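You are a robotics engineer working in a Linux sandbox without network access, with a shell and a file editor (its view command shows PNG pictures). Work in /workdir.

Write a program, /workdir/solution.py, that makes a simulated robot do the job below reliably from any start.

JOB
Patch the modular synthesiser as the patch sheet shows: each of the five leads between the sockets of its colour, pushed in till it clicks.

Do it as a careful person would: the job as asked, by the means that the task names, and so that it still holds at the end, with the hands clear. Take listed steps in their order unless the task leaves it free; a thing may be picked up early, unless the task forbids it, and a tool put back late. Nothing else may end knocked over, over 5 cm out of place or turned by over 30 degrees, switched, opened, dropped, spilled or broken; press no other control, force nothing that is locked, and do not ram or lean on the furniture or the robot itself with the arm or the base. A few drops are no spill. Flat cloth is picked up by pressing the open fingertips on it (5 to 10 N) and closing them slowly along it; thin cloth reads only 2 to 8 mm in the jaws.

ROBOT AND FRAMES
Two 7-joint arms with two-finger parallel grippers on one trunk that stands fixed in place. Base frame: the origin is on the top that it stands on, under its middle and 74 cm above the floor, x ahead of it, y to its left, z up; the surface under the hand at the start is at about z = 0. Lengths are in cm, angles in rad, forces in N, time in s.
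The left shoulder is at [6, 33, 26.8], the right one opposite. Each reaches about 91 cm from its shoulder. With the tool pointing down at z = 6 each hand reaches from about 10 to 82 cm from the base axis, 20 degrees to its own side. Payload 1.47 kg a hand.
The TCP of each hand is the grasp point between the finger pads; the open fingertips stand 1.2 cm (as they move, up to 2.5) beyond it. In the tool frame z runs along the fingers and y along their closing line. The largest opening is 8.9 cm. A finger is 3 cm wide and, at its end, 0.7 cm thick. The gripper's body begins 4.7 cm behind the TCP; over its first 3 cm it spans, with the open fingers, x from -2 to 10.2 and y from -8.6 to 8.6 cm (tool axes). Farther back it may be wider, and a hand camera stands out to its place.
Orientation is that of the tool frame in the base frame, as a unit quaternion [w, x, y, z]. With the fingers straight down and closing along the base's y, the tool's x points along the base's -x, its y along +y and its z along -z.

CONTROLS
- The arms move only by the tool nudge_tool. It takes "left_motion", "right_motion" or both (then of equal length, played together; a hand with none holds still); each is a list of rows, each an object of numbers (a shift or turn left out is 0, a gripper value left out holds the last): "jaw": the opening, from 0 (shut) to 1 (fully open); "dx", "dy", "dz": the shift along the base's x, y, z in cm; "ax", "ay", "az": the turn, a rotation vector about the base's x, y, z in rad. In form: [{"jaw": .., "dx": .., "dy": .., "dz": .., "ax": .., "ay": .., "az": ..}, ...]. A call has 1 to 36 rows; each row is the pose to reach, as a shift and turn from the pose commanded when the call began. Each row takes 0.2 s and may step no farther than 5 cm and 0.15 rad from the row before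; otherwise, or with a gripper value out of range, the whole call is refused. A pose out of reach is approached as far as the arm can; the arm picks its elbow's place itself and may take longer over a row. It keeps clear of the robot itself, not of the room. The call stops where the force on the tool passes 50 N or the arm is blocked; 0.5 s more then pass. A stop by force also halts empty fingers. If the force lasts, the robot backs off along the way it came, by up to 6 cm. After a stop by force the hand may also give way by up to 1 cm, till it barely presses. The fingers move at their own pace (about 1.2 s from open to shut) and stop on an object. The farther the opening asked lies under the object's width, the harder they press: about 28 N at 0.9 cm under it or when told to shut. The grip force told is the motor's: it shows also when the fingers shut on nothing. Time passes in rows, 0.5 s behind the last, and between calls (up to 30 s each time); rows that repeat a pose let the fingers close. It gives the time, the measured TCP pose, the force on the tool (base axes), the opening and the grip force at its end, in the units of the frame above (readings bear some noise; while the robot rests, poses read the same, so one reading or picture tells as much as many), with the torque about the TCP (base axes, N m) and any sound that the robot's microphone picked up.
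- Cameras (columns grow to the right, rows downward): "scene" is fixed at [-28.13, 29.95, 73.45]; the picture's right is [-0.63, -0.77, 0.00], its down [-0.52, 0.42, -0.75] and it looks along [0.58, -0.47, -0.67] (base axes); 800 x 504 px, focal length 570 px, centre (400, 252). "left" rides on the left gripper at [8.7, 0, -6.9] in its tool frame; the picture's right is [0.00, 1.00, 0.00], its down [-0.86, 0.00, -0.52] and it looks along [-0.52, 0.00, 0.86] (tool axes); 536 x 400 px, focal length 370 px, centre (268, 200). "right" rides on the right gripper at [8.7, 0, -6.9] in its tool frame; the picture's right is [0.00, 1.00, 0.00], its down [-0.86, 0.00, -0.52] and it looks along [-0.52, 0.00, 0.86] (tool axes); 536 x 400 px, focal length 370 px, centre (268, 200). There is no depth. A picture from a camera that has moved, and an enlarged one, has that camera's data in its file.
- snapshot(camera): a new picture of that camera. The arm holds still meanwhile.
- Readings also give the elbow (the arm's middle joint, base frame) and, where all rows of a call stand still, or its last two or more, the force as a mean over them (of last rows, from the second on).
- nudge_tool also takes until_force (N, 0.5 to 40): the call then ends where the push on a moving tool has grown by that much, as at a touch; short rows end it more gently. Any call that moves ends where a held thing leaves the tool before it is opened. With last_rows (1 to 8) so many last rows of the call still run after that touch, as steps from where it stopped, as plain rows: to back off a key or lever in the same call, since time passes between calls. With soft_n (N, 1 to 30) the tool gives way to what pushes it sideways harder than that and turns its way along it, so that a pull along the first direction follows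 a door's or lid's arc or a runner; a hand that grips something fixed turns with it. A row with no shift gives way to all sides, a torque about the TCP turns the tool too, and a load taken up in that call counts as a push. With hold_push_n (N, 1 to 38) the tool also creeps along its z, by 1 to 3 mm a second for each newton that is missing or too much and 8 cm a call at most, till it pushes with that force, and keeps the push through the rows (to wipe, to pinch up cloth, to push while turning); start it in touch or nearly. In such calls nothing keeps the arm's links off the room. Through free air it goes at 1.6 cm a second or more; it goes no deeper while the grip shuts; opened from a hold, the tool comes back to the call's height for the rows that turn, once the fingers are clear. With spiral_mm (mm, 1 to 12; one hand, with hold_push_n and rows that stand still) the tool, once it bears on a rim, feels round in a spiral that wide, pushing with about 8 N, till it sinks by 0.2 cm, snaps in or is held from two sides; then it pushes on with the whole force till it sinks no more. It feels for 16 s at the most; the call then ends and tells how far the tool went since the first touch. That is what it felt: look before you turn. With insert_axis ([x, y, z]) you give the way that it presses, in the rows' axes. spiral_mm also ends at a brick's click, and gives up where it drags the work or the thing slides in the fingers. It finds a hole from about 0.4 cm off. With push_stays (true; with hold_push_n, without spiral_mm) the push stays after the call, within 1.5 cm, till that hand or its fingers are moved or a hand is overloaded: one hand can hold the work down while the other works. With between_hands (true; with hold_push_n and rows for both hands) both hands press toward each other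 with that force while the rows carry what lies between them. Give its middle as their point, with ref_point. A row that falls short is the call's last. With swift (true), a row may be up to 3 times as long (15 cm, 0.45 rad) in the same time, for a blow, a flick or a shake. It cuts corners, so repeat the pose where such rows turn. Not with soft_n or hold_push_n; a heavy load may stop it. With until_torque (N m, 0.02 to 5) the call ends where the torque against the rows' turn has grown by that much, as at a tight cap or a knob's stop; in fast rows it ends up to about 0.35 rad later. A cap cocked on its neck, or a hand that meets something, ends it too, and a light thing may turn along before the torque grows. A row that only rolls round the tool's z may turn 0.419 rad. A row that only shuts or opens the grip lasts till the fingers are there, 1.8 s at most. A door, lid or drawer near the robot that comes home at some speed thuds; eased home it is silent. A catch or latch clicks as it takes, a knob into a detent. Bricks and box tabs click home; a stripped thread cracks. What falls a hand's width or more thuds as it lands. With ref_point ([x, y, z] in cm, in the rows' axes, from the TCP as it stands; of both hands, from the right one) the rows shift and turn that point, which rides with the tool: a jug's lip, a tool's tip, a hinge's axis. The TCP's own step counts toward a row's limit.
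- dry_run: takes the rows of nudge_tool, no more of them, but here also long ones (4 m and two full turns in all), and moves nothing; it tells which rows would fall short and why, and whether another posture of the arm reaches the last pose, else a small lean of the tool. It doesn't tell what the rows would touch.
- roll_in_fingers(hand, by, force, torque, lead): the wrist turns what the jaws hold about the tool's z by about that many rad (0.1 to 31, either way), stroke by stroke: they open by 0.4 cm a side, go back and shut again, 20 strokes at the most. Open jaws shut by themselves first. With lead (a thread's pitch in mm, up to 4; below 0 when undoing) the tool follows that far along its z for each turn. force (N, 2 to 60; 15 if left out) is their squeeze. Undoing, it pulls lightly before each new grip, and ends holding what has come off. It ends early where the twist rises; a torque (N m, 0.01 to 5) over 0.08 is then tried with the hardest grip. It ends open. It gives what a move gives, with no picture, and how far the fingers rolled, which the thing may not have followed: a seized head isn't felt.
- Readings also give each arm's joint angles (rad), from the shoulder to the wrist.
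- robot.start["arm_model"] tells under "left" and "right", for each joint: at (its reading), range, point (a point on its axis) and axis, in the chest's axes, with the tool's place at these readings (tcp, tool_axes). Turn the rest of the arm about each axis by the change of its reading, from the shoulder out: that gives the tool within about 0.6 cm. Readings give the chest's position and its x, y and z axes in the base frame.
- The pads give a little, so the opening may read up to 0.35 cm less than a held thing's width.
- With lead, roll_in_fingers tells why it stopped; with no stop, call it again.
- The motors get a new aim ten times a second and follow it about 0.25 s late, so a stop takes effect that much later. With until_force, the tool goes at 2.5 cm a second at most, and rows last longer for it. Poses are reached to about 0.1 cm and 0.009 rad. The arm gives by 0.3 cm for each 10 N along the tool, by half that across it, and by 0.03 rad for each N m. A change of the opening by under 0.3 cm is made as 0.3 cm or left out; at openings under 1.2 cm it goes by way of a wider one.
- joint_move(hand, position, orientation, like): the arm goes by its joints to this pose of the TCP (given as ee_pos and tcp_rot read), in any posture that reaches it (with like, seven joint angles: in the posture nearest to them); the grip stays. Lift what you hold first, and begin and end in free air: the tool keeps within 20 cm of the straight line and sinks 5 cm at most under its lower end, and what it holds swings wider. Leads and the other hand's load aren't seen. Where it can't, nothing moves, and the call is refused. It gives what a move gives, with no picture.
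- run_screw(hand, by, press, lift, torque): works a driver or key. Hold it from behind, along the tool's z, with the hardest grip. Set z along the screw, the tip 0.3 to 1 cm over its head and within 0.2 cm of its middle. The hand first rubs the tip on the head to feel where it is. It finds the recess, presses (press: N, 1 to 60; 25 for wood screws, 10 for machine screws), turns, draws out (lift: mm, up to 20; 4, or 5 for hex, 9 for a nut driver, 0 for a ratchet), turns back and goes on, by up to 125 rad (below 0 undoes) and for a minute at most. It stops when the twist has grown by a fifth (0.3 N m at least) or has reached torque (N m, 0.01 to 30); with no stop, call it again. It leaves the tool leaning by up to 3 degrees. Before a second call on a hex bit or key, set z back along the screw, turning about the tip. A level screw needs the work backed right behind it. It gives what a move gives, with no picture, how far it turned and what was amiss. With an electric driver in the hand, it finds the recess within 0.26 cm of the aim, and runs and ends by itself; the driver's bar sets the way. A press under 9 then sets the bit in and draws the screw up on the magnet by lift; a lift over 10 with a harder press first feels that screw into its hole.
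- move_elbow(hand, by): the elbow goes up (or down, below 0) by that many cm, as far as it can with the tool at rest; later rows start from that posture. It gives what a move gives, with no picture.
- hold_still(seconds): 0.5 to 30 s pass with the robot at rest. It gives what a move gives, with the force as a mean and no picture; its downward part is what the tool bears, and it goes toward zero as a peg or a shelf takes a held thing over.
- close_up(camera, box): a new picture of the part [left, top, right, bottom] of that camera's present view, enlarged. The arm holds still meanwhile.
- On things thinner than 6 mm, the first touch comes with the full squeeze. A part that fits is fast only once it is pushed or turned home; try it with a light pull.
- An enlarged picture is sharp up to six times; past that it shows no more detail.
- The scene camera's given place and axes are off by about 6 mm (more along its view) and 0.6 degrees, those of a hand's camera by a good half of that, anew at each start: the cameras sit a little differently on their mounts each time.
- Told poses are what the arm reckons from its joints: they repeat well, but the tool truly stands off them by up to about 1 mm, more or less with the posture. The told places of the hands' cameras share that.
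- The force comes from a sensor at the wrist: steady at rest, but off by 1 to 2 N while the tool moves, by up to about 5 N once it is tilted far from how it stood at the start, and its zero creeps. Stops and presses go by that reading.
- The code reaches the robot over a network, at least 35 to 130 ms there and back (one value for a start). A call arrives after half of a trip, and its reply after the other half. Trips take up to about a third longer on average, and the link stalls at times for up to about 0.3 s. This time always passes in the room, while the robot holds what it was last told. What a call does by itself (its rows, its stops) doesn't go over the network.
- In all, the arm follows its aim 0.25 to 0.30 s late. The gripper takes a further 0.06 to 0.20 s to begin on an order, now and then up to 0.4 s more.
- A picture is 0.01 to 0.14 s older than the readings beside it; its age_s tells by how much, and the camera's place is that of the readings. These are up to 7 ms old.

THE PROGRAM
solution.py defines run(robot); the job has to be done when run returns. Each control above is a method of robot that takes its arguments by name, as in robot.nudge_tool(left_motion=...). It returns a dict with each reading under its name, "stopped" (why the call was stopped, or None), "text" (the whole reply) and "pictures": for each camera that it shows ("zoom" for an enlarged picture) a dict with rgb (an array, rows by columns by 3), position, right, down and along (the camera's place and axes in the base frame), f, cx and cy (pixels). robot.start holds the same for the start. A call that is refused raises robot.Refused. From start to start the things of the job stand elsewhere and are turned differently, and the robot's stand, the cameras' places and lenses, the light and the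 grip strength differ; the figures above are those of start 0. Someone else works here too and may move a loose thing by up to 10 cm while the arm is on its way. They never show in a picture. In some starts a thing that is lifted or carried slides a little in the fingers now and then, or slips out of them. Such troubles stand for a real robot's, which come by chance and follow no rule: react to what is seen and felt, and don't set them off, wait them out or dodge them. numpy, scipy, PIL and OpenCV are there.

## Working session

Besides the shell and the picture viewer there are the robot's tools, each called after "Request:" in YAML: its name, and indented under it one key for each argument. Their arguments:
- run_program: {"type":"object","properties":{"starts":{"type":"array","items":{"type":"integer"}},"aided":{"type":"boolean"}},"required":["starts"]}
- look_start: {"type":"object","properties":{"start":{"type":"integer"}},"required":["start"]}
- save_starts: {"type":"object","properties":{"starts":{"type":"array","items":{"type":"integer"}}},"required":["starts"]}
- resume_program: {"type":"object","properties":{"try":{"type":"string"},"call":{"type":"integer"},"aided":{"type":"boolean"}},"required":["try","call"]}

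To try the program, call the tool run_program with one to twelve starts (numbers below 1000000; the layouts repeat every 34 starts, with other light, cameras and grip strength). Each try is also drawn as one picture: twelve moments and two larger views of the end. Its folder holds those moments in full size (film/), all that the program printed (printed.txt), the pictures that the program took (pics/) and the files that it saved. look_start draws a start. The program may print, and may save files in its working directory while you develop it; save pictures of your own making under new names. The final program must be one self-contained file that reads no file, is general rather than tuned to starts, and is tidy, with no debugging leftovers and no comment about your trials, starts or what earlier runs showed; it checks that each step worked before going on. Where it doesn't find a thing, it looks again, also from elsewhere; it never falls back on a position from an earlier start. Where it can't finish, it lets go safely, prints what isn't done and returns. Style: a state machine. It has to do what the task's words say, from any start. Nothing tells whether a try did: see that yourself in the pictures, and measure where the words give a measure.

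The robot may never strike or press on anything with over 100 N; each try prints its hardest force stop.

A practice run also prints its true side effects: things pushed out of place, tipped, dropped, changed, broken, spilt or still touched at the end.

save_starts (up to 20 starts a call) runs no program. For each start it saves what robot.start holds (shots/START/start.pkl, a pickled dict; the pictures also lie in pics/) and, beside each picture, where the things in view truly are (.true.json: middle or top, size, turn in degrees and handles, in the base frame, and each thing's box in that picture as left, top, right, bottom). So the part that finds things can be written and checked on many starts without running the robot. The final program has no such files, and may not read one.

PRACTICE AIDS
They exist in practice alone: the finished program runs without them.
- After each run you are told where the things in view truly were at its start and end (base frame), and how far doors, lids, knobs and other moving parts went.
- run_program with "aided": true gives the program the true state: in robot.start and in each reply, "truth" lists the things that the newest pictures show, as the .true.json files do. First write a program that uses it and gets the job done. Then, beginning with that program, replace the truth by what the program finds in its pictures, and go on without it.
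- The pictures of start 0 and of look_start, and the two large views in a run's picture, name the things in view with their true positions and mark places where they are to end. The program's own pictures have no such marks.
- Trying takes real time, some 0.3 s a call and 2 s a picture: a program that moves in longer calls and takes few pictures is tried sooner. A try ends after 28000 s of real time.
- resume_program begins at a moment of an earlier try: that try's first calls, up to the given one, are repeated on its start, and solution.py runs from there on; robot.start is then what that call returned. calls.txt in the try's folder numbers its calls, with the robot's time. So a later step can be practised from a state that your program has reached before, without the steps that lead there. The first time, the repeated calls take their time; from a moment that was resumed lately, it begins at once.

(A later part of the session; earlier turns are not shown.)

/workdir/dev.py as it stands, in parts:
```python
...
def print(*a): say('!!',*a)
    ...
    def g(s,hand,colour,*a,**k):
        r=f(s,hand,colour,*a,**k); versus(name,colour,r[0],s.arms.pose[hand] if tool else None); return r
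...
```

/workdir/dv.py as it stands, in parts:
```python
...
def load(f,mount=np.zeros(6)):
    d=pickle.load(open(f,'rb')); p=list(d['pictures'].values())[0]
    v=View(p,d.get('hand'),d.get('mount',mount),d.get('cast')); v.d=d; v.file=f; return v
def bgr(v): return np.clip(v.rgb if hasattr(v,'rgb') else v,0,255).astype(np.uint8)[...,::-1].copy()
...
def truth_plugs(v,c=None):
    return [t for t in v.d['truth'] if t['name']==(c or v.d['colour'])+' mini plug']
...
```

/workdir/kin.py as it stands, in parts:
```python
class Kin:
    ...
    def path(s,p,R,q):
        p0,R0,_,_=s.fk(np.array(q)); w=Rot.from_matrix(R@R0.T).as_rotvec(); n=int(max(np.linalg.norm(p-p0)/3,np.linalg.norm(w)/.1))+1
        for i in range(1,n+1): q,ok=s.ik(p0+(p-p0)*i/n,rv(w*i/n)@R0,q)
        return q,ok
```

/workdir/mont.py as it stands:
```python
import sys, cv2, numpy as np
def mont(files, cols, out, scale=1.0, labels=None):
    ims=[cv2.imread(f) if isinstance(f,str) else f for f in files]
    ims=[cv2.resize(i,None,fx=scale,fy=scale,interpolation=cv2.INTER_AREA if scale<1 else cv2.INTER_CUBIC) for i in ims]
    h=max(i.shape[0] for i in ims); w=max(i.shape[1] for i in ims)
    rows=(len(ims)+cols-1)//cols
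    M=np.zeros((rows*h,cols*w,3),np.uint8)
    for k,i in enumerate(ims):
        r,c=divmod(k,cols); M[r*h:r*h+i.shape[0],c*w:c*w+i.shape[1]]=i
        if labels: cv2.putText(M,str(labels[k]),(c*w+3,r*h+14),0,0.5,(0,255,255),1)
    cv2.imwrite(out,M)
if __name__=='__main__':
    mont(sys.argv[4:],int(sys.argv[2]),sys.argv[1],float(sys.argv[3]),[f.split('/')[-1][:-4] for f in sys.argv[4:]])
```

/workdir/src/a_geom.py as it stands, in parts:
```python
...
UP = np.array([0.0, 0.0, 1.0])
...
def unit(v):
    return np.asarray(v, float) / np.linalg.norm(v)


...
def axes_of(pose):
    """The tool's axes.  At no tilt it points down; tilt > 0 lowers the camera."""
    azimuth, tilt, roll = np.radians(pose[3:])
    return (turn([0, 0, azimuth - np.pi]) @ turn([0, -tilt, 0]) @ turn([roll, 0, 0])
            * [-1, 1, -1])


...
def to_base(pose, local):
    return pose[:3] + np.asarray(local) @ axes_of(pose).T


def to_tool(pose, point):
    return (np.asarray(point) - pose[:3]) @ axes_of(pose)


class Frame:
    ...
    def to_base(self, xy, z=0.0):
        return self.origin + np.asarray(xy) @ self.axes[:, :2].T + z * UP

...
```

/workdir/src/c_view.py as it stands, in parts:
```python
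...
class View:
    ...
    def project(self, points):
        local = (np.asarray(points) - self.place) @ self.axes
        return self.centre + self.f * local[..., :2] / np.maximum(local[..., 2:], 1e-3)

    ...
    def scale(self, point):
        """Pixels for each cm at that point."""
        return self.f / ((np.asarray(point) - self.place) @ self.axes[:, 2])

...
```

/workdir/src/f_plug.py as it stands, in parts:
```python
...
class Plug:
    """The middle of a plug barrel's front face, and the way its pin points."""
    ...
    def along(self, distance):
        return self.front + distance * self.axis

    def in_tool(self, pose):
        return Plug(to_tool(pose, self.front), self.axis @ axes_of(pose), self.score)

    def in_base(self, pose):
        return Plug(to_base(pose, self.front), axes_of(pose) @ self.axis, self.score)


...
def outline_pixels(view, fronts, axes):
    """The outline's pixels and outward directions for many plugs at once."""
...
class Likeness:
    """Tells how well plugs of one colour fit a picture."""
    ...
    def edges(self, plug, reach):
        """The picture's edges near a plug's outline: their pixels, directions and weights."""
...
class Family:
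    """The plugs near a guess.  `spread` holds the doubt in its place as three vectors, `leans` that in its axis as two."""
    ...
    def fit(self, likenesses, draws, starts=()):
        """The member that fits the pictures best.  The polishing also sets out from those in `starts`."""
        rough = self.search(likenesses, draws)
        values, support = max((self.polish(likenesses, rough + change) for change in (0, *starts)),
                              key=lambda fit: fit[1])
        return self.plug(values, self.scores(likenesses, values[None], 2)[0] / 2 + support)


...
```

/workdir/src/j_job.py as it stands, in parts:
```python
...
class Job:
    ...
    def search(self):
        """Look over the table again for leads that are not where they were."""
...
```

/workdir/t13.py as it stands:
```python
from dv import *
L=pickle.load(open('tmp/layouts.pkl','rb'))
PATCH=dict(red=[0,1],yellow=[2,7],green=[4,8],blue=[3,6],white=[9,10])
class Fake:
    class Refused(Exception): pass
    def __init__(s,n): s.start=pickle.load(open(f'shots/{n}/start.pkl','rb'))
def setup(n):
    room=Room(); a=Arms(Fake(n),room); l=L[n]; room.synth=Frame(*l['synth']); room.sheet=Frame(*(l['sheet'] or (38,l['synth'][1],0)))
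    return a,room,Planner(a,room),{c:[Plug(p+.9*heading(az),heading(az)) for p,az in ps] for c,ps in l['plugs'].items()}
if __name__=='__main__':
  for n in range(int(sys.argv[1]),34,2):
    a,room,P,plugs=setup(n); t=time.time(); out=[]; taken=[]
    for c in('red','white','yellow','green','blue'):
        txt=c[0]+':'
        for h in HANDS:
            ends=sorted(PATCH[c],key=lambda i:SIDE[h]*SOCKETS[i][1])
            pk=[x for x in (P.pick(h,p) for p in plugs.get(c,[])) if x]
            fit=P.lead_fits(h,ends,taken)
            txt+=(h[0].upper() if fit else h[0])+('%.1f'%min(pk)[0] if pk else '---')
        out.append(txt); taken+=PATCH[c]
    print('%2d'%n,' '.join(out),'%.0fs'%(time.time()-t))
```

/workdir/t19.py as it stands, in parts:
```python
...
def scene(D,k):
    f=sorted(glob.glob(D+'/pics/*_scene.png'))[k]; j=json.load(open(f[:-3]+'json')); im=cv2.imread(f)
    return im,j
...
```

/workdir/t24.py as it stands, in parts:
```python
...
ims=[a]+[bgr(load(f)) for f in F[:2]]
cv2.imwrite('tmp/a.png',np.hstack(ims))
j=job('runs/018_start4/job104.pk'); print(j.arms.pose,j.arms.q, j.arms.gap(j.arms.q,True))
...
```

```bash
cd /workdir; cut -c1-300 runs/021_start1/log.txt | sed 's/stopped in row//; s/the left tool went since the first touch/went/; s/the commanded pose is now the measured one/CMD=MEAS/' | head -70
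```

```text
   #124 held_plug 0.77 [0.12 0.02 3.04] [ 0.28 -0.    0.96] err [0.05 0.04 0.08] tilt 2/0
mouth [26.55 -0.99  4.8 ]
     plug [26.6, -1.0, 8.5] 0 in hand [-0.19 -0.02  2.1 ]
TRIAL (0.35, 0) (0, 0) ['spiral(20)', 'soft()', 'plain()']
   spiral20 ['went: [-0.04, 0.4, -1.43]', 'heard: snap', 'stops so far: 1, the hardest at 52 N', ' 5 (left hand): it sank and bears again, or is held from two sides; the commanded pose is now th'] [ 26.57  -1.62   7.69 270.14  16.1    0.14] [-0.1 -1.
     plug [26.5, -0.9, 5.7] 0 in hand [-0.14  0.06  2.11]
   up ['heard: pop', 'stops so far: 1, the hardest at 52 N'] [ 26.59  -1.63  11.2  270.14  16.1    0.14] [ 0.4 -0.4 -0.3] [0.05, 0.05, 0.0] t240.6
     plug [26.6, -0.9, 9.2] 0 in hand [-0.15 -0.02  2.12]
TRIAL (0.35, 0) (0, 0) ['spiral(30)', 'plain()']
   spiral30 ['went: [0.01, 0.43, -1.42]', 'heard: snap', 'stops so far: 1, the hardest at 52 N', ' 5 (left hand): it sank and bears again, or is held from two sides; the commanded pose is now th'] [ 26.59  -1.62   7.66 269.81  16.58   0.19] [-0.3 -0.
     plug [26.6, -0.8, 5.7] 1 in hand [-0.23 -0.01  2.11]
   up ['heard: pop', 'stops so far: 1, the hardest at 52 N'] [ 26.58  -1.66  11.17 269.78  16.74   0.36] [ 0.4 -0.4 -0.3] [0.05, 0.04, -0.01] t253.3
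     plug [26.6, -0.9, 9.2] 1 in hand [-0.16 -0.03  2.11]
TRIAL (-0.3, 0) (0, 0) ['spiral(10)', 'hold()', 'soft()']
   spiral10 ['went: [0.06, -0.04, -0.46]', 'stops so far: 1, the hardest at 52 N', ' 5 (left hand): it sank and bears again, or is held from two sides; the commanded pose is now th'] [ 26.61  -1.53   8.15 268.66  15.44   0.84] [-0.4 -0.8  0.7] [0.05,
     plug [26.6, -0.8, 6.2] 2 in hand [-0.18 -0.    2.07]
   hold ['heard: snap', 'stops so far: 1, the hardest at 52 N'] [ 26.6   -1.61   7.67 268.92  16.01   0.73] [-5.3  8.6 26. ] [0.45, 0.19, 0.08] t267.7
     plug [26.6, -0.8, 5.7] 1 in hand [-0.24 -0.01  2.12]
   up ['heard: pop', 'stops so far: 1, the hardest at 52 N'] [ 26.57  -1.54  10.26 268.83  15.28   0.81] [ 0.7 -0.1 -0.2] [-0.01, 0.1, 0.01] t269.8
     plug [26.5, -0.8, 8.3] 2 in hand [-0.2   0.06  2.09]
TRIAL (0, 0) (0, 0) ['soft()', 'plain()']
   soft ['stops so far: 1, the hardest at 52 N'] [ 26.61  -1.67   8.2  269.53  17.     0.97] [ 1.3 -1.5  6.5] [0.09, 0.01, -0.01] t273.8
     plug [26.6, -0.9, 6.3] 1 in hand [-0.18 -0.02  2.04]
   plain ['heard: snap', 'stops so far: 1, the hardest at 52 N'] [ 26.6   -1.68   7.66 269.56  17.24   0.72] [-3.8  8.4 30. ] [0.18, 0.01, 0.06] t277.3
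     plug [26.6, -0.9, 5.7] 1 in hand [-0.16 -0.02  2.1 ]
   up ['heard: pop', 'stops so far: 1, the hardest at 52 N'] [ 26.48  -1.51   9.95 269.31  17.16   1.33] [ 0.7 -0.3 -0.3] [0.03, 0.09, 0.0] t279.4
     plug [26.4, -0.7, 8.0] 1 in hand [-0.2   0.04  2.1 ]
TRIAL (0.15, 0) (0, 0) ['soft()', 'plain()']
   soft ['stops so far: 1, the hardest at 52 N'] [ 26.64  -1.94   9.04 269.73  17.24   0.7 ] [-1.5  1.6 23.7] [0.3, 0.19, 0.03] t283.3
     plug [26.6, -1.2, 7.1] 1 in hand [-0.13  0.02  2.07]
   plain ['stops so far: 1, the hardest at 52 N'] [ 26.64  -2.46   8.2  269.66  16.83   0.62] [-3.4 -3.3 32.3] [0.35, 0.2, 0.05] t286.9
     plug [26.6, -1.8, 7.0] 17 in hand [-0.28  0.03  1.34]
   up ['stops so far: 1, the hardest at 52 N'] [ 26.47  -1.55  10.01 269.67  17.32   1.12] [ 0.5 -0.3  0. ] [0.02, 0.07, 0.0] t289.0
     plug [26.4, -0.9, 8.9] 17 in hand [-0.29  0.05  1.25]
TRIAL (0.2, 0.1) (6, 0) ['spiral(10)', 'soft()', 'soft()']
   spiral10 ['went: [-0.04, -0.38, -0.4]', 'stops so far: 1, the hardest at 52 N', ' 5 (left hand): it sank and bears again, or is held from two sides; the commanded pose is now th'] [ 26.47  -1.77   7.9  269.89  10.38  -1.45] [0.9 0.  1.2] [0.05, 0.
     plug [26.5, -1.3, 6.7] 11 in hand [-0.25  0.    1.27]
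   soft ['stops so far: 1, the hardest at 52 N'] [ 26.56  -1.98   7.76 269.93  14.22  -0.07] [ 0.1  0.5 28.6] [0.31, 0.09, -0.01] t307.3
     plug [26.5, -1.4, 6.6] 15 in hand [-0.28  0.06  1.27]
   soft ['stops so far: 2, the hardest at 52 N', ' 10 (left hand): the force on the tool passed its limit at 52 N (the readings are from after the'] [ 26.61  -2.26   7.74 269.82  18.31   1.1 ] [ 0.5 -0.8  3.8] [0.05, 0.11, 0.02] t309.9
     plug [26.6, -1.6, 6.7] 19 in hand [-0.3  -0.01  1.19]
   up ['stops so far: 2, the hardest at 52 N'] [ 26.66  -2.25  11.19 269.83  18.15   1.1 ] [ 0.6 -0.5 -0.3] [0.06, 0.08, 0.01] t312.0
     plug [26.6, -1.6, 10.2] 19 in hand [-0.31  0.04  1.14]
TRIAL (0.2, 0.1) (-7, 0) ['spiral(10)', 'relax()', 'soft()', 'soft()']
   spiral10 ['went: [0.05, -0.01, 0.02]', 'stops so far: 2, the hardest at 52 N', ' 5 (left hand): it sank and bears again, or is held from two sides; the commanded pose is now th'] [ 26.58  -2.43   7.73 267.1   22.17   0.9 ] [0.7 0.1 1. ] [0.07, 0.1
     plug [26.6, -1.7, 6.8] 23 in hand [-0.33 -0.    1.14]
   relax ['stops so far: 2, the hardest at 52 N'] [ 26.56  -2.42   7.72 267.04  21.76   0.82] [ 0.4 -2.   3.3] [0.03, 0.12, 0.05] t324.5
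     plug [26.6, -1.7, 6.7] 23 in hand [-0.29 -0.02  1.21]
   soft ['stops so far: 2, the hardest at 52 N', ' 10 (left hand): the force on the tool changed by as much as was asked; the commanded pose now l'] [ 26.58  -2.55   7.74 266.75  24.28   2.03] [-0.5  0.4  2. ] [0.05, 0.08, 0.0] t327.3
     plug [26.6, -1.8, 6.8] 25 in hand [-0.3  -0.02  1.17]
   soft ['stops so far: 2, the hardest at 52 N', ' 10 (left hand): the force on the tool changed by as much as was asked; the commanded pose now l'] [ 26.67  -2.73   7.77 266.19  27.16   3.67] [0.5 0.2 1.5] [0.03, 0.16, 0.04] t330.2
     plug [26.6, -1.9, 6.9] 28 in hand [-0.34  0.05  1.16]
   up ['stops so far: 2, the hardest at 52 N'] [ 26.71  -2.7   11.27 266.19  27.16   3.67] [ 0.7 -0.2 -0.4] [0.02, 0.1, 0.02] t332.3
     plug [26.7, -1.9, 10.3] 28 in hand [-0.27 -0.02  1.23]
real 254.9685730934143
```

```bash
cd /workdir && cat > t27.py <<'E'
from t21 import *
import types
m=sys.modules['solmod']=types.ModuleType('solmod')
for k,v in list(globals().items()):
    if isinstance(v,type): setattr(m,k,v)
def job(f): return pickle.load(open(f,'rb'))[0]
def inserts(pattern):
    for D in sorted(glob.glob(pattern)):
        L=open(D+'/log.txt').read().split('\n'); last=None
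        for i,l in enumerate(L):
            if l[:1].isupper() and '#' in l:
                name=l.split()[0]
                if name.startswith('INSERT') and last in('CATCH','TAKE'):
                    n=int(l.split()[1][1:]); j=job(D+'/job%03d.pk'%n); seg=[]
                    for x in L[i+1:]:
                        if not x.startswith('  '): break
                        seg.append(x)
                    vs=[load(glob.glob(D+'/v%03d_*'%int(x.split()[0][1:]))[0]) for x in seg if 'held_plug' in x]
                    touch=[float(re.search(r"\[\('\w+', \[\S+ \S+ (\S+)\]",x).group(1)) for x in seg if "[('" in x]
                    yield D[5:8]+'s'+D.split('start')[1]+'#%d'%n,j,vs,touch,seg
                last=name
def true_in_hand(v):
    pose=v.d['pose'][v.d['hand']]; t=min(truth_plugs(v),key=lambda t:np.linalg.norm(t['centre']-to_base(pose,(0,0,2.4))))
    return to_tool(pose,t['centre']),t['tilt'],pose
if __name__=='__main__':
  for tag,j,vs,touch,seg in inserts('runs/01[89]*'):
    h=j.held; print(tag,j.colour[0],'prior',h.along(-.9)[::2],'%.1f'%np.degrees(np.arctan2(h.axis[0],h.axis[2])),end=' ')
    for v in vs[:2]:
        c,t,pose=true_in_hand(v); print('| d',(c-h.along(-.9))[::2],'hand %.1f tilt %d'%(pose[4],t),end=' ')
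    print()
E
python t27.py
```

```text
018s1#169 w prior [0.01 2.47] 22.0 | d [-0.45  0.42] hand 21.9 tilt 3 | d [-0.5  0.5] hand 21.1 tilt 3 
018s1#197 w prior [-0.05  2.32] 14.8 | d [ 0.16 -0.27] hand 15.2 tilt 6 | d [ 0.12 -0.25] hand 19.8 tilt 1 
018s1#239 y prior [0.03 2.47] 22.2 | d [-0.61  0.75] hand 21.9 tilt 2 | d [-0.64  0.68] hand 20.5 tilt 3 
018s19#73 r prior [-0.01  2.36] 22.0 | d [-0.62  0.55] hand 21.9 tilt 2 | d [-0.62  0.6 ] hand 21.3 tilt 2 
018s19#604 r prior [-0.    2.51] 21.9 | d [-0.02  0.12] hand 21.8 tilt 1 | d [-0.02  0.03] hand 21.8 tilt 0 
018s19#633 r prior [-0.13  2.32] 14.9 | d [ 0.07 -0.21] hand 14.8 tilt 1 | d [ 0.09 -0.19] hand 16.0 tilt 0 
018s21#75 r prior [-0.08  2.39] 22.1 | d [-0.46  0.5 ] hand 22.0 tilt 2 | d [-0.39  0.48] hand 21.5 tilt 3 
018s21#103 r prior [-0.18  2.27] 15.0 | d [-0.1  -0.23] hand 15.1 tilt 2 | d [-0.06 -0.16] hand 16.0 tilt 1 
018s21#232 y prior [-0.01  2.43] 22.1 | d [-0.42  0.54] hand 22.0 tilt 2 | d [-0.44  0.53] hand 20.6 tilt 4 
019s1#89 r prior [-0.4   2.63] 24.1 | d [-0.13  0.06] hand 23.9 tilt 1 | d [-0.08  0.12] hand 21.4 tilt 3 
019s1#120 r prior [-0.07  2.25] 15.0 | d [-0.11 -0.08] hand 15.0 tilt 0 | d [-0.1  -0.13] hand 16.6 tilt 2 
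019s10#121 r prior [-0.42  2.54] 23.8 | d [-0.1  0.2] hand 23.9 tilt 1 | d [-0.17  0.24] hand 16.1 tilt 9 
019s14#75 r prior [-0.37  2.62] 24.1 | d [-0.23  0.12] hand 24.3 tilt 1 | d [-0.18  0.11] hand 22.5 tilt 2 
019s14#139 r prior [-0.41  2.66] 24.2 | d [-0.11  0.14] hand 23.7 tilt 0 | d [-0.23  0.16] hand 22.7 tilt 2 
019s19#74 r prior [-0.45  2.64] 24.3 | d [-0.34  0.61] hand 24.1 tilt 2 | d [-0.34  0.55] hand 17.7 tilt 8 
019s19#139 r prior [-0.11  2.27] 15.0 | d [ 0.11 -0.16] hand 15.2 tilt 1 | d [ 0.03 -0.06] hand 14.8 tilt 1 
019s19#188 w prior [-0.42  2.62] 24.0 | d [-0.24  0.22] hand 24.0 tilt 0 | d [-0.25  0.21] hand 22.8 tilt 1 
019s21#75 r prior [-0.48  2.59] 23.9 | d [0.13 0.08] hand 23.6 tilt 2 | d [0.09 0.09] hand 24.2 tilt 1 
019s21#151 r prior [-0.44  2.59] 23.8 | d [-0.21  0.24] hand 23.8 tilt 2 | d [-0.23  0.24] hand 19.4 tilt 3 
```

```bash
cd /workdir && ls runs/019_start19/pics | head -70 | tr '\n' ' '; python - <<'E'
from t27 import *
D='runs/019_start19'
for n in(68,70,77,78):
    v=load(glob.glob(D+'/v%03d_*'%n)[0]); print(n,[(t['centre'],t['tilt']) for t in truth_plugs(v)],v.d['pose']['left'],v.d['pose']['right'])
j=job(D+'/job074.pk'); print(j.arms.pose, j.held.in_base(j.arms.pose['left']).along(-.9))
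E
```

```text
000_left.json 000_left.png 000_right.json 000_right.png 000_scene.json 000_scene.png 011_right.json 011_right.png 014_right.json 014_right.png 016_right.json 016_right.png 019_right.json 019_right.png 021_right.json 021_right.png 023_right.json 023_right.png 026_right.json 026_right.png 029_right.json 029_right.png 031_right.json 031_right.png 040_left.json 040_left.png 043_left.json 043_left.png 045_left.json 045_left.png 047_left.json 047_left.png 050_left.json 050_left.png 053_left.json 053_left.png 056_left.json 056_left.png 063_zoom.json 063_zoom.png 065_zoom.json 065_zoom.png 075_scene.json 075_scene.png 083_zoom.json 083_zoom.png 086_zoom.json 086_zoom.png 088_zoom.json 088_zoom.png 093_scene.json 093_scene.png 096_left.json 096_left.png 097_zoom.json 097_zoom.png 103_zoom.json 103_zoom.png 122_scene.json 122_scene.png 125_scene.json 125_scene.png 128_left.json 128_left.png 129_zoom.json 129_zoom.png 135_zoom.json 135_zoom.png 149_scene.json 149_scene.png 68 [([20.8, -2.4, 22.6], 5), ([22.0, -11.1, 49.9], 90)] [28.05 -0.04 32.88 65.05 23.92 -0.06] [ 22.01 -13.67  51.96 269.84   0.08  -0.08]
70 [([20.8, -2.4, 22.6], 5), ([22.0, -11.1, 49.9], 90)] [22.96  2.26 26.13 66.09 29.39 -2.45] [ 22.   -13.67  51.97 269.84   0.08  -0.08]
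77 [([24.8, 21.6, 13.3], 2), ([25.1, 13.1, 35.2], 90)] [25.51 23.52 15.94 70.01 24.12  0.02] [ 25.09  10.57  37.32 269.84   0.08   0.24]
78 [([24.8, 21.6, 13.3], 2), ([25.1, 13.1, 35.2], 90)] [25.51 23.52 15.94 70.01 24.12  0.02] [ 25.09  10.57  37.32 269.84   0.08   0.24]
{'left': array([21.59, -0.89, 24.7 , 66.09, 29.24, -2.49]), 'right': array([ 22.  , -13.67,  51.96, 269.84,   0.08,  -0.08])} [20.81 -2.38 22.62]
```

```bash
cd /workdir && cat > t28.py <<'E'
from t27 import *
def touches(pattern):
    for D in sorted(glob.glob(pattern)):
        L=open(D+'/log.txt').read().split('\n')
        for i,l in enumerate(L):
            m=re.match(r'\s+#(\d+) held_plug (\S+) \[(.*?)\] \[(.*?)\]',l)
            if m and "[('" in L[i-1] and 'held_plug' in L[i-3]:
                z=float(re.search(r"\[\('\w+', \[\S+ \S+ (\S+)\]",L[i-2]).group(1)); z2=float(re.search(r"\[\('\w+', \[\S+ \S+ (\S+)\]",L[i-1]).group(1))
                v=load(glob.glob(D+'/v%03d_*'%int(m.group(1)))[0]); k=i
                while not L[k].startswith('INSERT'): k-=1
                j=job(D+'/job%03d.pk'%int(L[k].split()[1][1:]))
                yield D[5:8]+'s'+D.split('start')[1]+'#'+m.group(1),v,j,z,z2
if __name__=='__main__':
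  ims=[]
  for tag,v,j,z,z2 in touches('runs/019*'):
    c,t,pose=true_in_hand(v); col=v.d['colour']; lv=4.8+pose[2]-z2
    like=Likeness(v.in_tool(pose),col,c,0.0 if col=='white' else .5)
    up=UP@axes_of(pose); out=[]; best=None
    for sl in range(-12,13,3):
        a=np.radians(pose[4]+sl); ax=np.array([np.sin(a),0,np.cos(a)]); g=Plug(c*[1,0,1]+.9*ax,ax)
        sight=unit(g.along(1.4)-like.view.place); rise=lv-to_base(pose,g.along(1.4))[2]; g=Plug(g.front+sight*rise/(sight@up),ax)
        F=Family(g,[.02*up,(0,.05,0),.3*np.cross(up,(0,1,0))],[(0,.015,0),.003*np.cross(ax,(0,1,0))])
        q=F.fit([like],200); out.append('%.2f'%q.score)
        if best is None or q.score>best.score: best=q;bs=sl
    print(tag,col[0],'hand %.0f tilt %d'%(pose[4],t),'dz %.2f'%(z2-z),*out,'best',bs,(best.along(-.9)-c)[::2])
    vv=like.view; cc=vv.project(best.along(-.6)); K=330/(4.6*vv.scale(best.front)); M=np.array([[K,0,90-K*cc[0]],[0,K,165-K*cc[1]]]); im=cv2.warpAffine(bgr(v),M,(180,330),flags=cv2.INTER_CUBIC); im=(255*(im/255.)**.6).astype(np.uint8)
    px,_,w=like.edges(best,.04)
    for a,b in zip(outline_pixels(vv,best.front[None],best.axis[None])[0][0],w):
        if b>0: cv2.circle(im,pt(M@np.r_[a,1]),0,(255,0,255) if b>.4 else (255,255,0),-1)
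    cv2.putText(im,tag[3:],(2,12),0,.4,(0,255,0)); ims.append(im)
  ims+=[ims[0]*0]*(-len(ims)%8)
  cv2.imwrite('tmp/a.png',np.vstack([np.hstack(ims[i:i+8]) for i in range(0,len(ims),8)]))
E
timeout 550 python t28.py
```

```text
019s1#98 r hand 21 tilt 3 dz -0.01 0.70 0.68 0.71 0.74 0.83 0.94 0.86 0.76 0.72 best 3 [-0.18  0.03]
019s1#129 r hand 17 tilt 2 dz -0.01 0.63 0.68 0.72 0.81 0.77 0.70 0.72 0.69 0.69 best -3 [ 0.05 -0.02]
019s1#155 r hand 17 tilt 1 dz -0.01 0.70 0.71 0.75 0.77 0.77 0.71 0.68 0.70 0.65 best -3 [ 0.13 -0.07]
019s1#181 r hand 17 tilt 1 dz -0.01 0.75 0.76 0.80 0.83 0.80 0.74 0.72 0.73 0.71 best -3 [ 0.15 -0.09]
019s1#207 r hand 17 tilt 2 dz 0.00 0.71 0.74 0.77 0.87 0.81 0.70 0.74 0.73 0.69 best -3 [0.11 0.  ]
019s1#233 r hand 17 tilt 2 dz -0.01 0.72 0.73 0.65 0.81 0.80 0.74 0.73 0.71 0.67 best -3 [ 0.16 -0.06]
019s10#130 r hand 16 tilt 9 dz 0.00 0.68 0.68 0.69 0.73 0.77 0.82 0.84 0.94 0.84 best 9 [-0.09 -0.02]
019s10#156 r hand 37 tilt 9 dz 0.00 0.69 0.73 0.77 0.74 0.70 0.66 0.54 0.55 0.57 best -6 [-0.26  0.19]
019s14#84 r hand 23 tilt 2 dz -0.02 0.74 0.74 0.76 0.79 0.91 0.89 0.82 0.76 0.76 best 0 [ 0.05 -0.  ]
019s14#110 r hand 29 tilt 7 dz 0.00 0.82 0.84 0.84 0.79 0.74 0.72 0.71 0.64 0.62 best -9 [ 0.04 -0.03]
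019s14#148 r hand 23 tilt 2 dz -0.01 0.74 0.73 0.77 0.81 0.94 0.88 0.80 0.79 0.78 best 0 [ 0.11 -0.12]
019s14#175 r hand 23 tilt 4 dz 0.00 0.77 0.77 0.79 0.81 0.73 0.73 0.74 0.70 0.69 best -3 [-0.01  0.1 ]
019s19#83 r hand 18 tilt 8 dz 0.00 0.70 0.69 0.68 0.72 0.77 0.79 0.81 0.81 0.75 best 6 [ 0.06 -0.02]
019s19#111 r hand 21 tilt 3 dz 0.01 0.68 0.68 0.70 0.75 0.71 0.68 0.66 0.63 0.61 best -3 [-0.02  0.04]
019s19#148 r hand 15 tilt 1 dz -0.01 0.60 0.65 0.68 0.65 0.63 0.60 0.59 0.57 0.57 best -6 [ 0.02 -0.04]
019s19#197 w hand 23 tilt 1 dz 0.00 0.77 0.81 0.71 0.85 0.93 0.88 0.82 0.79 0.69 best 0 [-0.   -0.04]
019s19#223 w hand 25 tilt 6 dz 0.00 0.79 0.81 0.91 0.81 0.71 0.86 0.75 0.74 0.76 best -6 [-0.21  0.28]
019s21#84 r hand 24 tilt 1 dz 0.00 0.62 0.66 0.74 0.79 0.87 0.82 0.75 0.71 0.67 best 0 [-0.1  0. ]
019s21#99 r hand 43 tilt 3 dz 0.00 0.71 0.74 0.73 0.63 0.59 0.56 0.59 0.63 0.71 best -9 [-0.14  0.2 ]
019s21#114 r hand 57 tilt 17 dz -0.01 0.37 0.39 0.34 0.37 0.37 0.37 0.35 0.40 0.44 best 12 [-1.48  2.13]
019s21#160 r hand 19 tilt 3 dz -0.01 0.71 0.73 0.78 0.81 0.89 0.91 0.82 0.80 0.78 best 3 [-0.06  0.04]
019s21#186 r hand 25 tilt 5 dz 0.00 0.73 0.74 0.73 0.74 0.75 0.71 0.70 0.66 0.66 best 0 [-0.19  0.2 ]
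```

View /workdir/tmp/a.png

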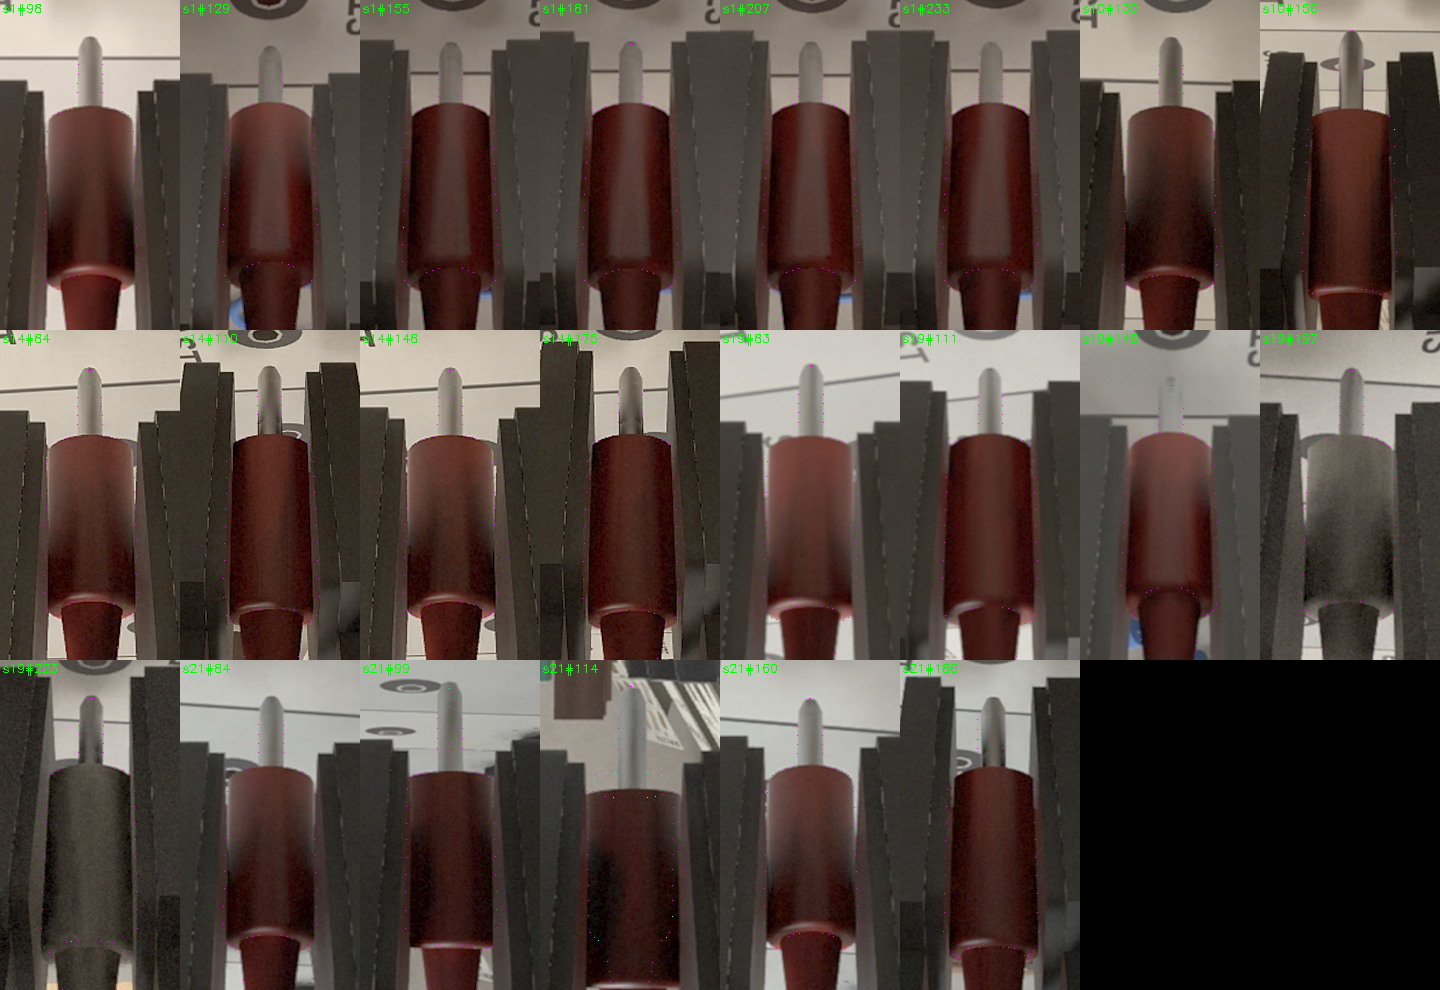

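```bash
cd /workdir && cat > sv.py <<'E'
# usage: sv.py run n1 n2 ... -> montage of saved views
from dv import *
D='runs/'+sys.argv[1]; ims=[]
for n in sys.argv[2:]:
    if n[0]=='s':
        f=sorted(glob.glob(D+'/pics/*_scene.png'))[int(n[1:])]; im=cv2.imread(f)[20:420,130:666]; t=os.path.basename(f)
    else:
        f=glob.glob(D+'/v%03d_*'%int(n))[0]; im=cv2.resize(bgr(load(f)),(536,400)); t=os.path.basename(f)
    im=(255*(im/255.)**.75).astype(np.uint8); im=cv2.resize(im,(480,358),interpolation=cv2.INTER_AREA); cv2.putText(im,t,(4,16),0,.5,(255,0,255)); ims.append(im)
ims+=[ims[0]*0]*(-len(ims)%3 if len(ims)>3 else 0)
cv2.imwrite('tmp/a.png',np.vstack([np.hstack(ims[i:i+3]) for i in range(0,len(ims),3)]))
E
ls runs/019_start10 | grep "^v" | tail -22 | tr '\n' ' '; python sv.py 019_start10 51 67 69 177 179 181; grep -n "" runs/019_start0/calls.txt | tail -3
```

```text
v046_survey_None.pkl v052_clear_red.pkl v054_clear_red.pkl v067_pick_red.pkl v069_pick_red.pkl v086_search_red.pkl v088_search_red.pkl v091_search_red.pkl v097_pick_red.pkl v099_pick_red.pkl v113_catch_red.pkl v115_catch_red.pkl v117_catch_red.pkl v124_insert_first_red.pkl v125_insert_first_red.pkl v130_insert_first_red.pkl v150_insert_first_red.pkl v151_insert_first_red.pkl v156_insert_first_red.pkl v177_catch_red.pkl v179_catch_red.pkl v181_catch_red.pkl 113:113 188.4 s joint_move
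114:114 189.9 s joint_move
115:115 191.5 s joint_moveTraceback (most recent call last):
  File "/workdir/sv.py", line 8, in <module>
    f=glob.glob(D+'/v%03d_*'%int(n))[0]; im=cv2.resize(bgr(load(f)),(536,400)); t=os.path.basename(f)
      ~~~~~~~~~~~~~~~~~~~~~~~~~~~~~~^^^
IndexError: list index out of range
```

View /workdir/tmp/a.png

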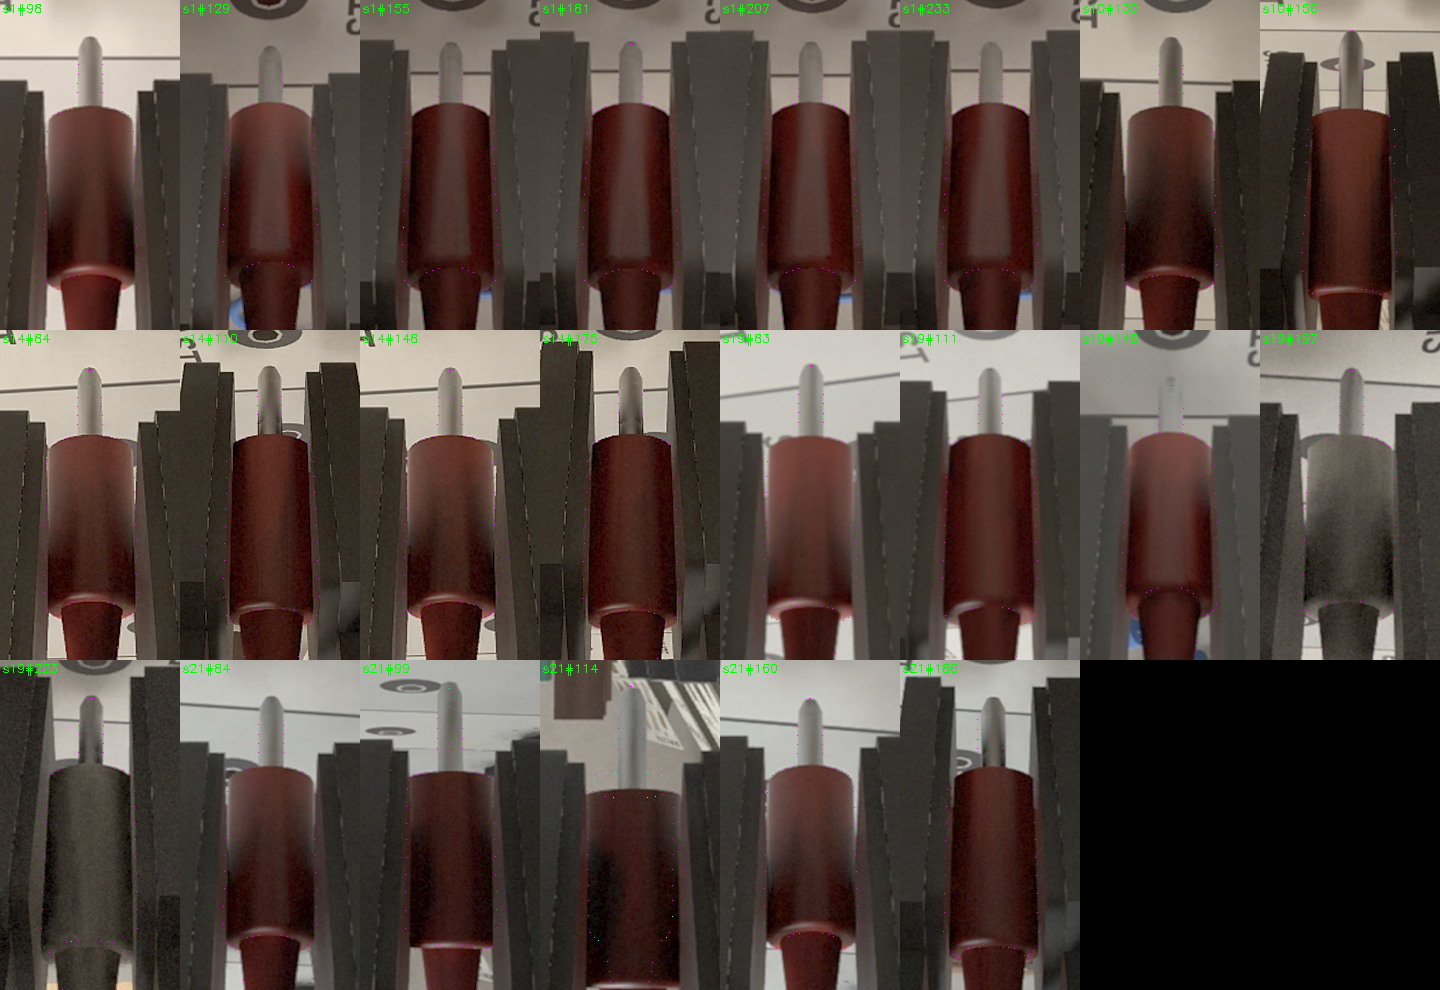

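```bash
cd /workdir && python sv.py 019_start10 52 67 69 177 179 181 && python - <<'E'
from t27 import *
for n in(177,179,181):
    v=load(glob.glob('runs/019_start10/v%03d_*'%n)[0]); print(n,[(t['centre'],t['tilt']) for t in truth_plugs(v)],v.d['pose']['left'],v.d['pose']['right'])
E
sed -n '155,178p' runs/019_start10/calls.txt | tr '\n' ';'
```

```text
177 [([19.1, -14.7, 22.9], 7), ([22.0, -22.8, 49.9], 88)] [ 17.52  -9.5   32.8  449.89  24.24   0.11] [ 21.98 -25.41  52.01 270.    -0.     0.16]
179 [([23.1, -10.4, 23.4], 7), ([22.0, -22.8, 49.9], 88)] [ 26.54  -9.52  32.84 450.4   24.26  -0.34] [ 21.99 -25.41  52.01 270.    -0.     0.16]
181 [([20.8, -15.1, 22.8], 5), ([22.0, -22.8, 49.9], 88)] [ 21.49  -6.23  26.99 449.91  14.38   0.09] [ 21.97 -25.4   52.01 270.    -0.     0.16]
155 273.8 s nudge_tool;156 273.8 s close_up;157 275.2 s nudge_tool;158 292.6 s nudge_tool;159 292.6 s snapshot;160 294.2 s hold_still;161 295.5 s nudge_tool;162 295.6 s snapshot;163 295.8 s snapshot;164 297.4 s hold_still;165 299.0 s nudge_tool;166 300.4 s nudge_tool;167 303.0 s nudge_tool;168 304.9 s joint_move;169 306.8 s joint_move;170 306.9 s snapshot;171 308.4 s joint_move;172 310.2 s nudge_tool;173 312.5 s joint_move;174 314.8 s joint_move;175 316.3 s hold_still;176 317.3 s nudge_tool;177 317.4 s close_up;178 318.8 s nudge_tool;
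```

View /workdir/tmp/a.png

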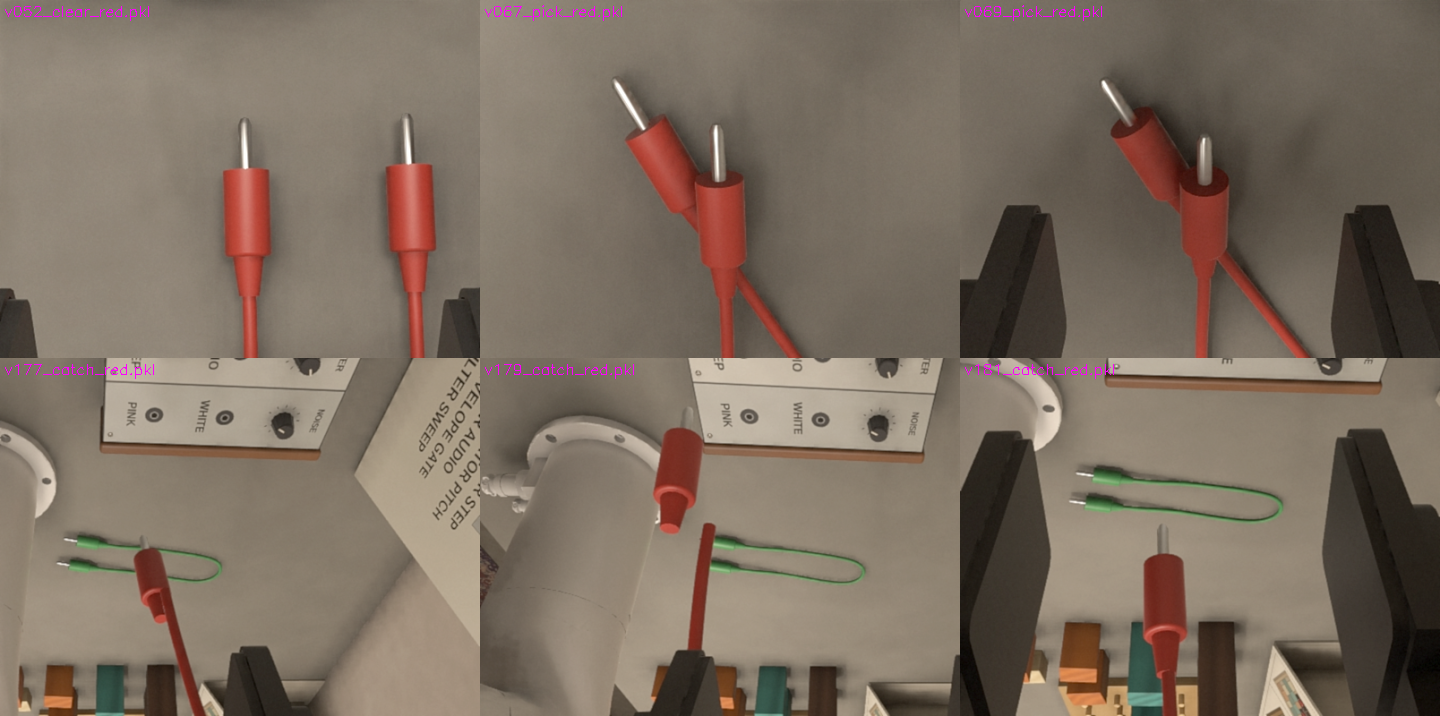

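```bash
cd /workdir && cat t15.py && cat t16.py && sed -n '28,40p' runs/019_start0/calls.txt | tr '\n' ';'; ls runs/019_start0 | grep "^v" | tr '\n' ' '
```

```text
from t13 import *
import traceback
class Kin(Fake):
    def __init__(s,n):
        super().__init__(n); s.t=0; s.calls=0; s.mingap=9; s.job=None
    def bind(s,a): s.a=a; s.q=dict(a.q); s.w=dict(a.width)
    def reply(s):
        r=dict(stopped=None,text='heard: snap',time=s.t); s.calls+=1
        for h in HANDS:
            p,R=s.a.chain[h].forward(s.q[h])[:2]; x,y,z,w=Rotation.from_matrix(R).as_quat()
            r.update({h+'_ee_pos':p,h+'_tcp_rot':[w,x,y,z],h+'_joint angles':s.q[h],h+'_grip_width':s.w[h],h+'_wrist_force':[0,0,0]})
        return r
    def hold_still(s,seconds): s.t+=seconds; return s.reply()
    def joint_move(s,hand,position,orientation,like):
        s.t+=.9+1.12*np.abs(s.q[hand]-like).max(); q=np.array(like); p,R=s.a.chain[hand].forward(q)[:2]
        s.q[hand]=s.a.chain[hand].solve(np.r_[p,angles_of(R)],q+np.random.normal(0,.02,7)*[1,0,1,0,1,0,1]); return s.reply()
    def nudge_tool(s,left_motion=None,right_motion=None,**k):
        M={h:m for h,m in(('left',left_motion),('right',right_motion)) if m}; base={h:s.a.chain[h].forward(s.q[h])[:2] for h in M}
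        n=len(list(M.values())[0]); s.t+=.2*n+.6
        for i in range(n):
            for h,m in M.items():
                r=m[i]; g=lambda *ks:np.array([r.get(k,0.) for k in ks]); p,R=base[h]
                q=s.a.chain[h].solve(np.r_[p+g('dx','dy','dz'),angles_of(turn(g('ax','ay','az'))@R)],s.q[h])
                if q is None or s.a.chain[h].slack(q)<0: return s.reply()
                s.q[h]=q
                if 'jaw' in r: s.w[h]=r['jaw']*OPENING or (.35 if s.job.state is State.PICK else 1.15)
            if k.get('until_force')==3 and s.job.state.name.startswith('INS') and s.job.held.in_base(s.a.pose_of(h,s.q[h],0)).along(1.4)[2]<4.55: return dict(s.reply(),stopped='touch')
            if s.calls: s.mingap=min(s.mingap,s.a.gap(s.q,True,s.w,M))
        return s.reply()
class FakeEyes(Eyes):
    def find_synth(s,h): s.arms.travel(h,camera_pose([24,-7,PANEL_Z],50,0,-22)); s.room.synth=Frame(*s.l['synth'])
    def read_patch(s,h): s.arms.travel(h,camera_pose([42,s.room.synth.origin[1],16],34,180,28)); s.room.sheet=Frame(*(s.l['sheet'] or (38,s.l['synth'][1],0))); return PATCH
    def calibrate(s,h): pass
    def look(s,*a): return None
    def follow_synth(s,*a): return True
    def refine_lying(s,h,c,p,e=()): return p,None
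    def plug_in_air(s,h,c,g,poses,d,e=()):
        for p in poses: s.arms.move({h:p})
        return g,[]
    def held_plug(s,h,c,held,e=()): return held,None
    def socket_place(s,v,i): return s.room.synth.to_base(SOCKETS[i],PANEL_Z)
class FakeJob(Job):
    def note(s,v): pass
    def scan(s,h): pass
    def search(s): return State.FINISH
def sim(n):
    np.random.seed(n)
    r=Kin(n); j=FakeJob(r); r.bind(j.arms); r.job=j; j.eyes=FakeEyes(j.arms,j.room); j.eyes.l=L[n]
    j.lying.update({c:[Plug(p+.9*heading(az),heading(az)) for p,az in ps] for c,ps in L[n]['plugs'].items()}); out=''; t=time.time()
    try:
        for i in range(60):
            if j.state in(State.FINISH,State.VERIFY): break
            if j.state in(State.PICK,State.CLEAR): out+=' %s%s%s%s'%('*' if j.state is State.CLEAR else '',j.colour[0],j.holder[0].upper(),'' if j.target[1]==(0,0) else '%d/%d'%j.target[1])
            j.steps+=1; j.state=getattr(j,j.state.name.lower())()
    except Trouble as e: out+=' !! %s %s @%d'%(j.state.name,e,[f.lineno for f in traceback.extract_tb(e.__traceback__) if 'j_job' in f.filename][-1])
    print('%2d'%n,out,'| %ds %dc gap %.1f cpu %.0f'%(r.t,r.calls,r.mingap,time.time()-t),flush=True); return j
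if __name__=='__main__':
    for n in eval(sys.argv[1]): sim(n)
from t15 import *
import t15
om=Arms.move
def mv(s,goals,*a,**k):
    s.robot.mingap=9
    try: return om(s,goals,*a,**k)
    finally:
        for h in goals: print('   ',h[0],s.pose[h].round(0),s.q[h].round(1),'%.1f'%s.robot.mingap)
Arms.move=mv
j=sim(int(sys.argv[1])); print(j.target and (j.target[0].front,j.target[1]))
28 53.8 s snapshot;29 57.0 s joint_move;30 58.9 s joint_move;31 60.9 s joint_move;32 62.5 s joint_move;33 64.2 s joint_move;34 64.3 s snapshot;35 66.0 s joint_move;36 67.5 s joint_move;37 69.1 s joint_move;38 70.8 s hold_still;39 72.1 s nudge_tool;40 73.5 s nudge_tool;v009_survey_None.pkl v011_survey_None.pkl v013_survey_None.pkl v015_survey_None.pkl v019_survey_None.pkl v022_survey_None.pkl v026_survey_None.pkl v028_survey_None.pkl v034_survey_None.pkl v051_survey_None.pkl v053_survey_None.pkl v068_survey_None.pkl v075_survey_None.pkl v092_survey_None.pkl v094_survey_None.pkl v109_survey_None.pkl v116_survey_None.pkl 
```

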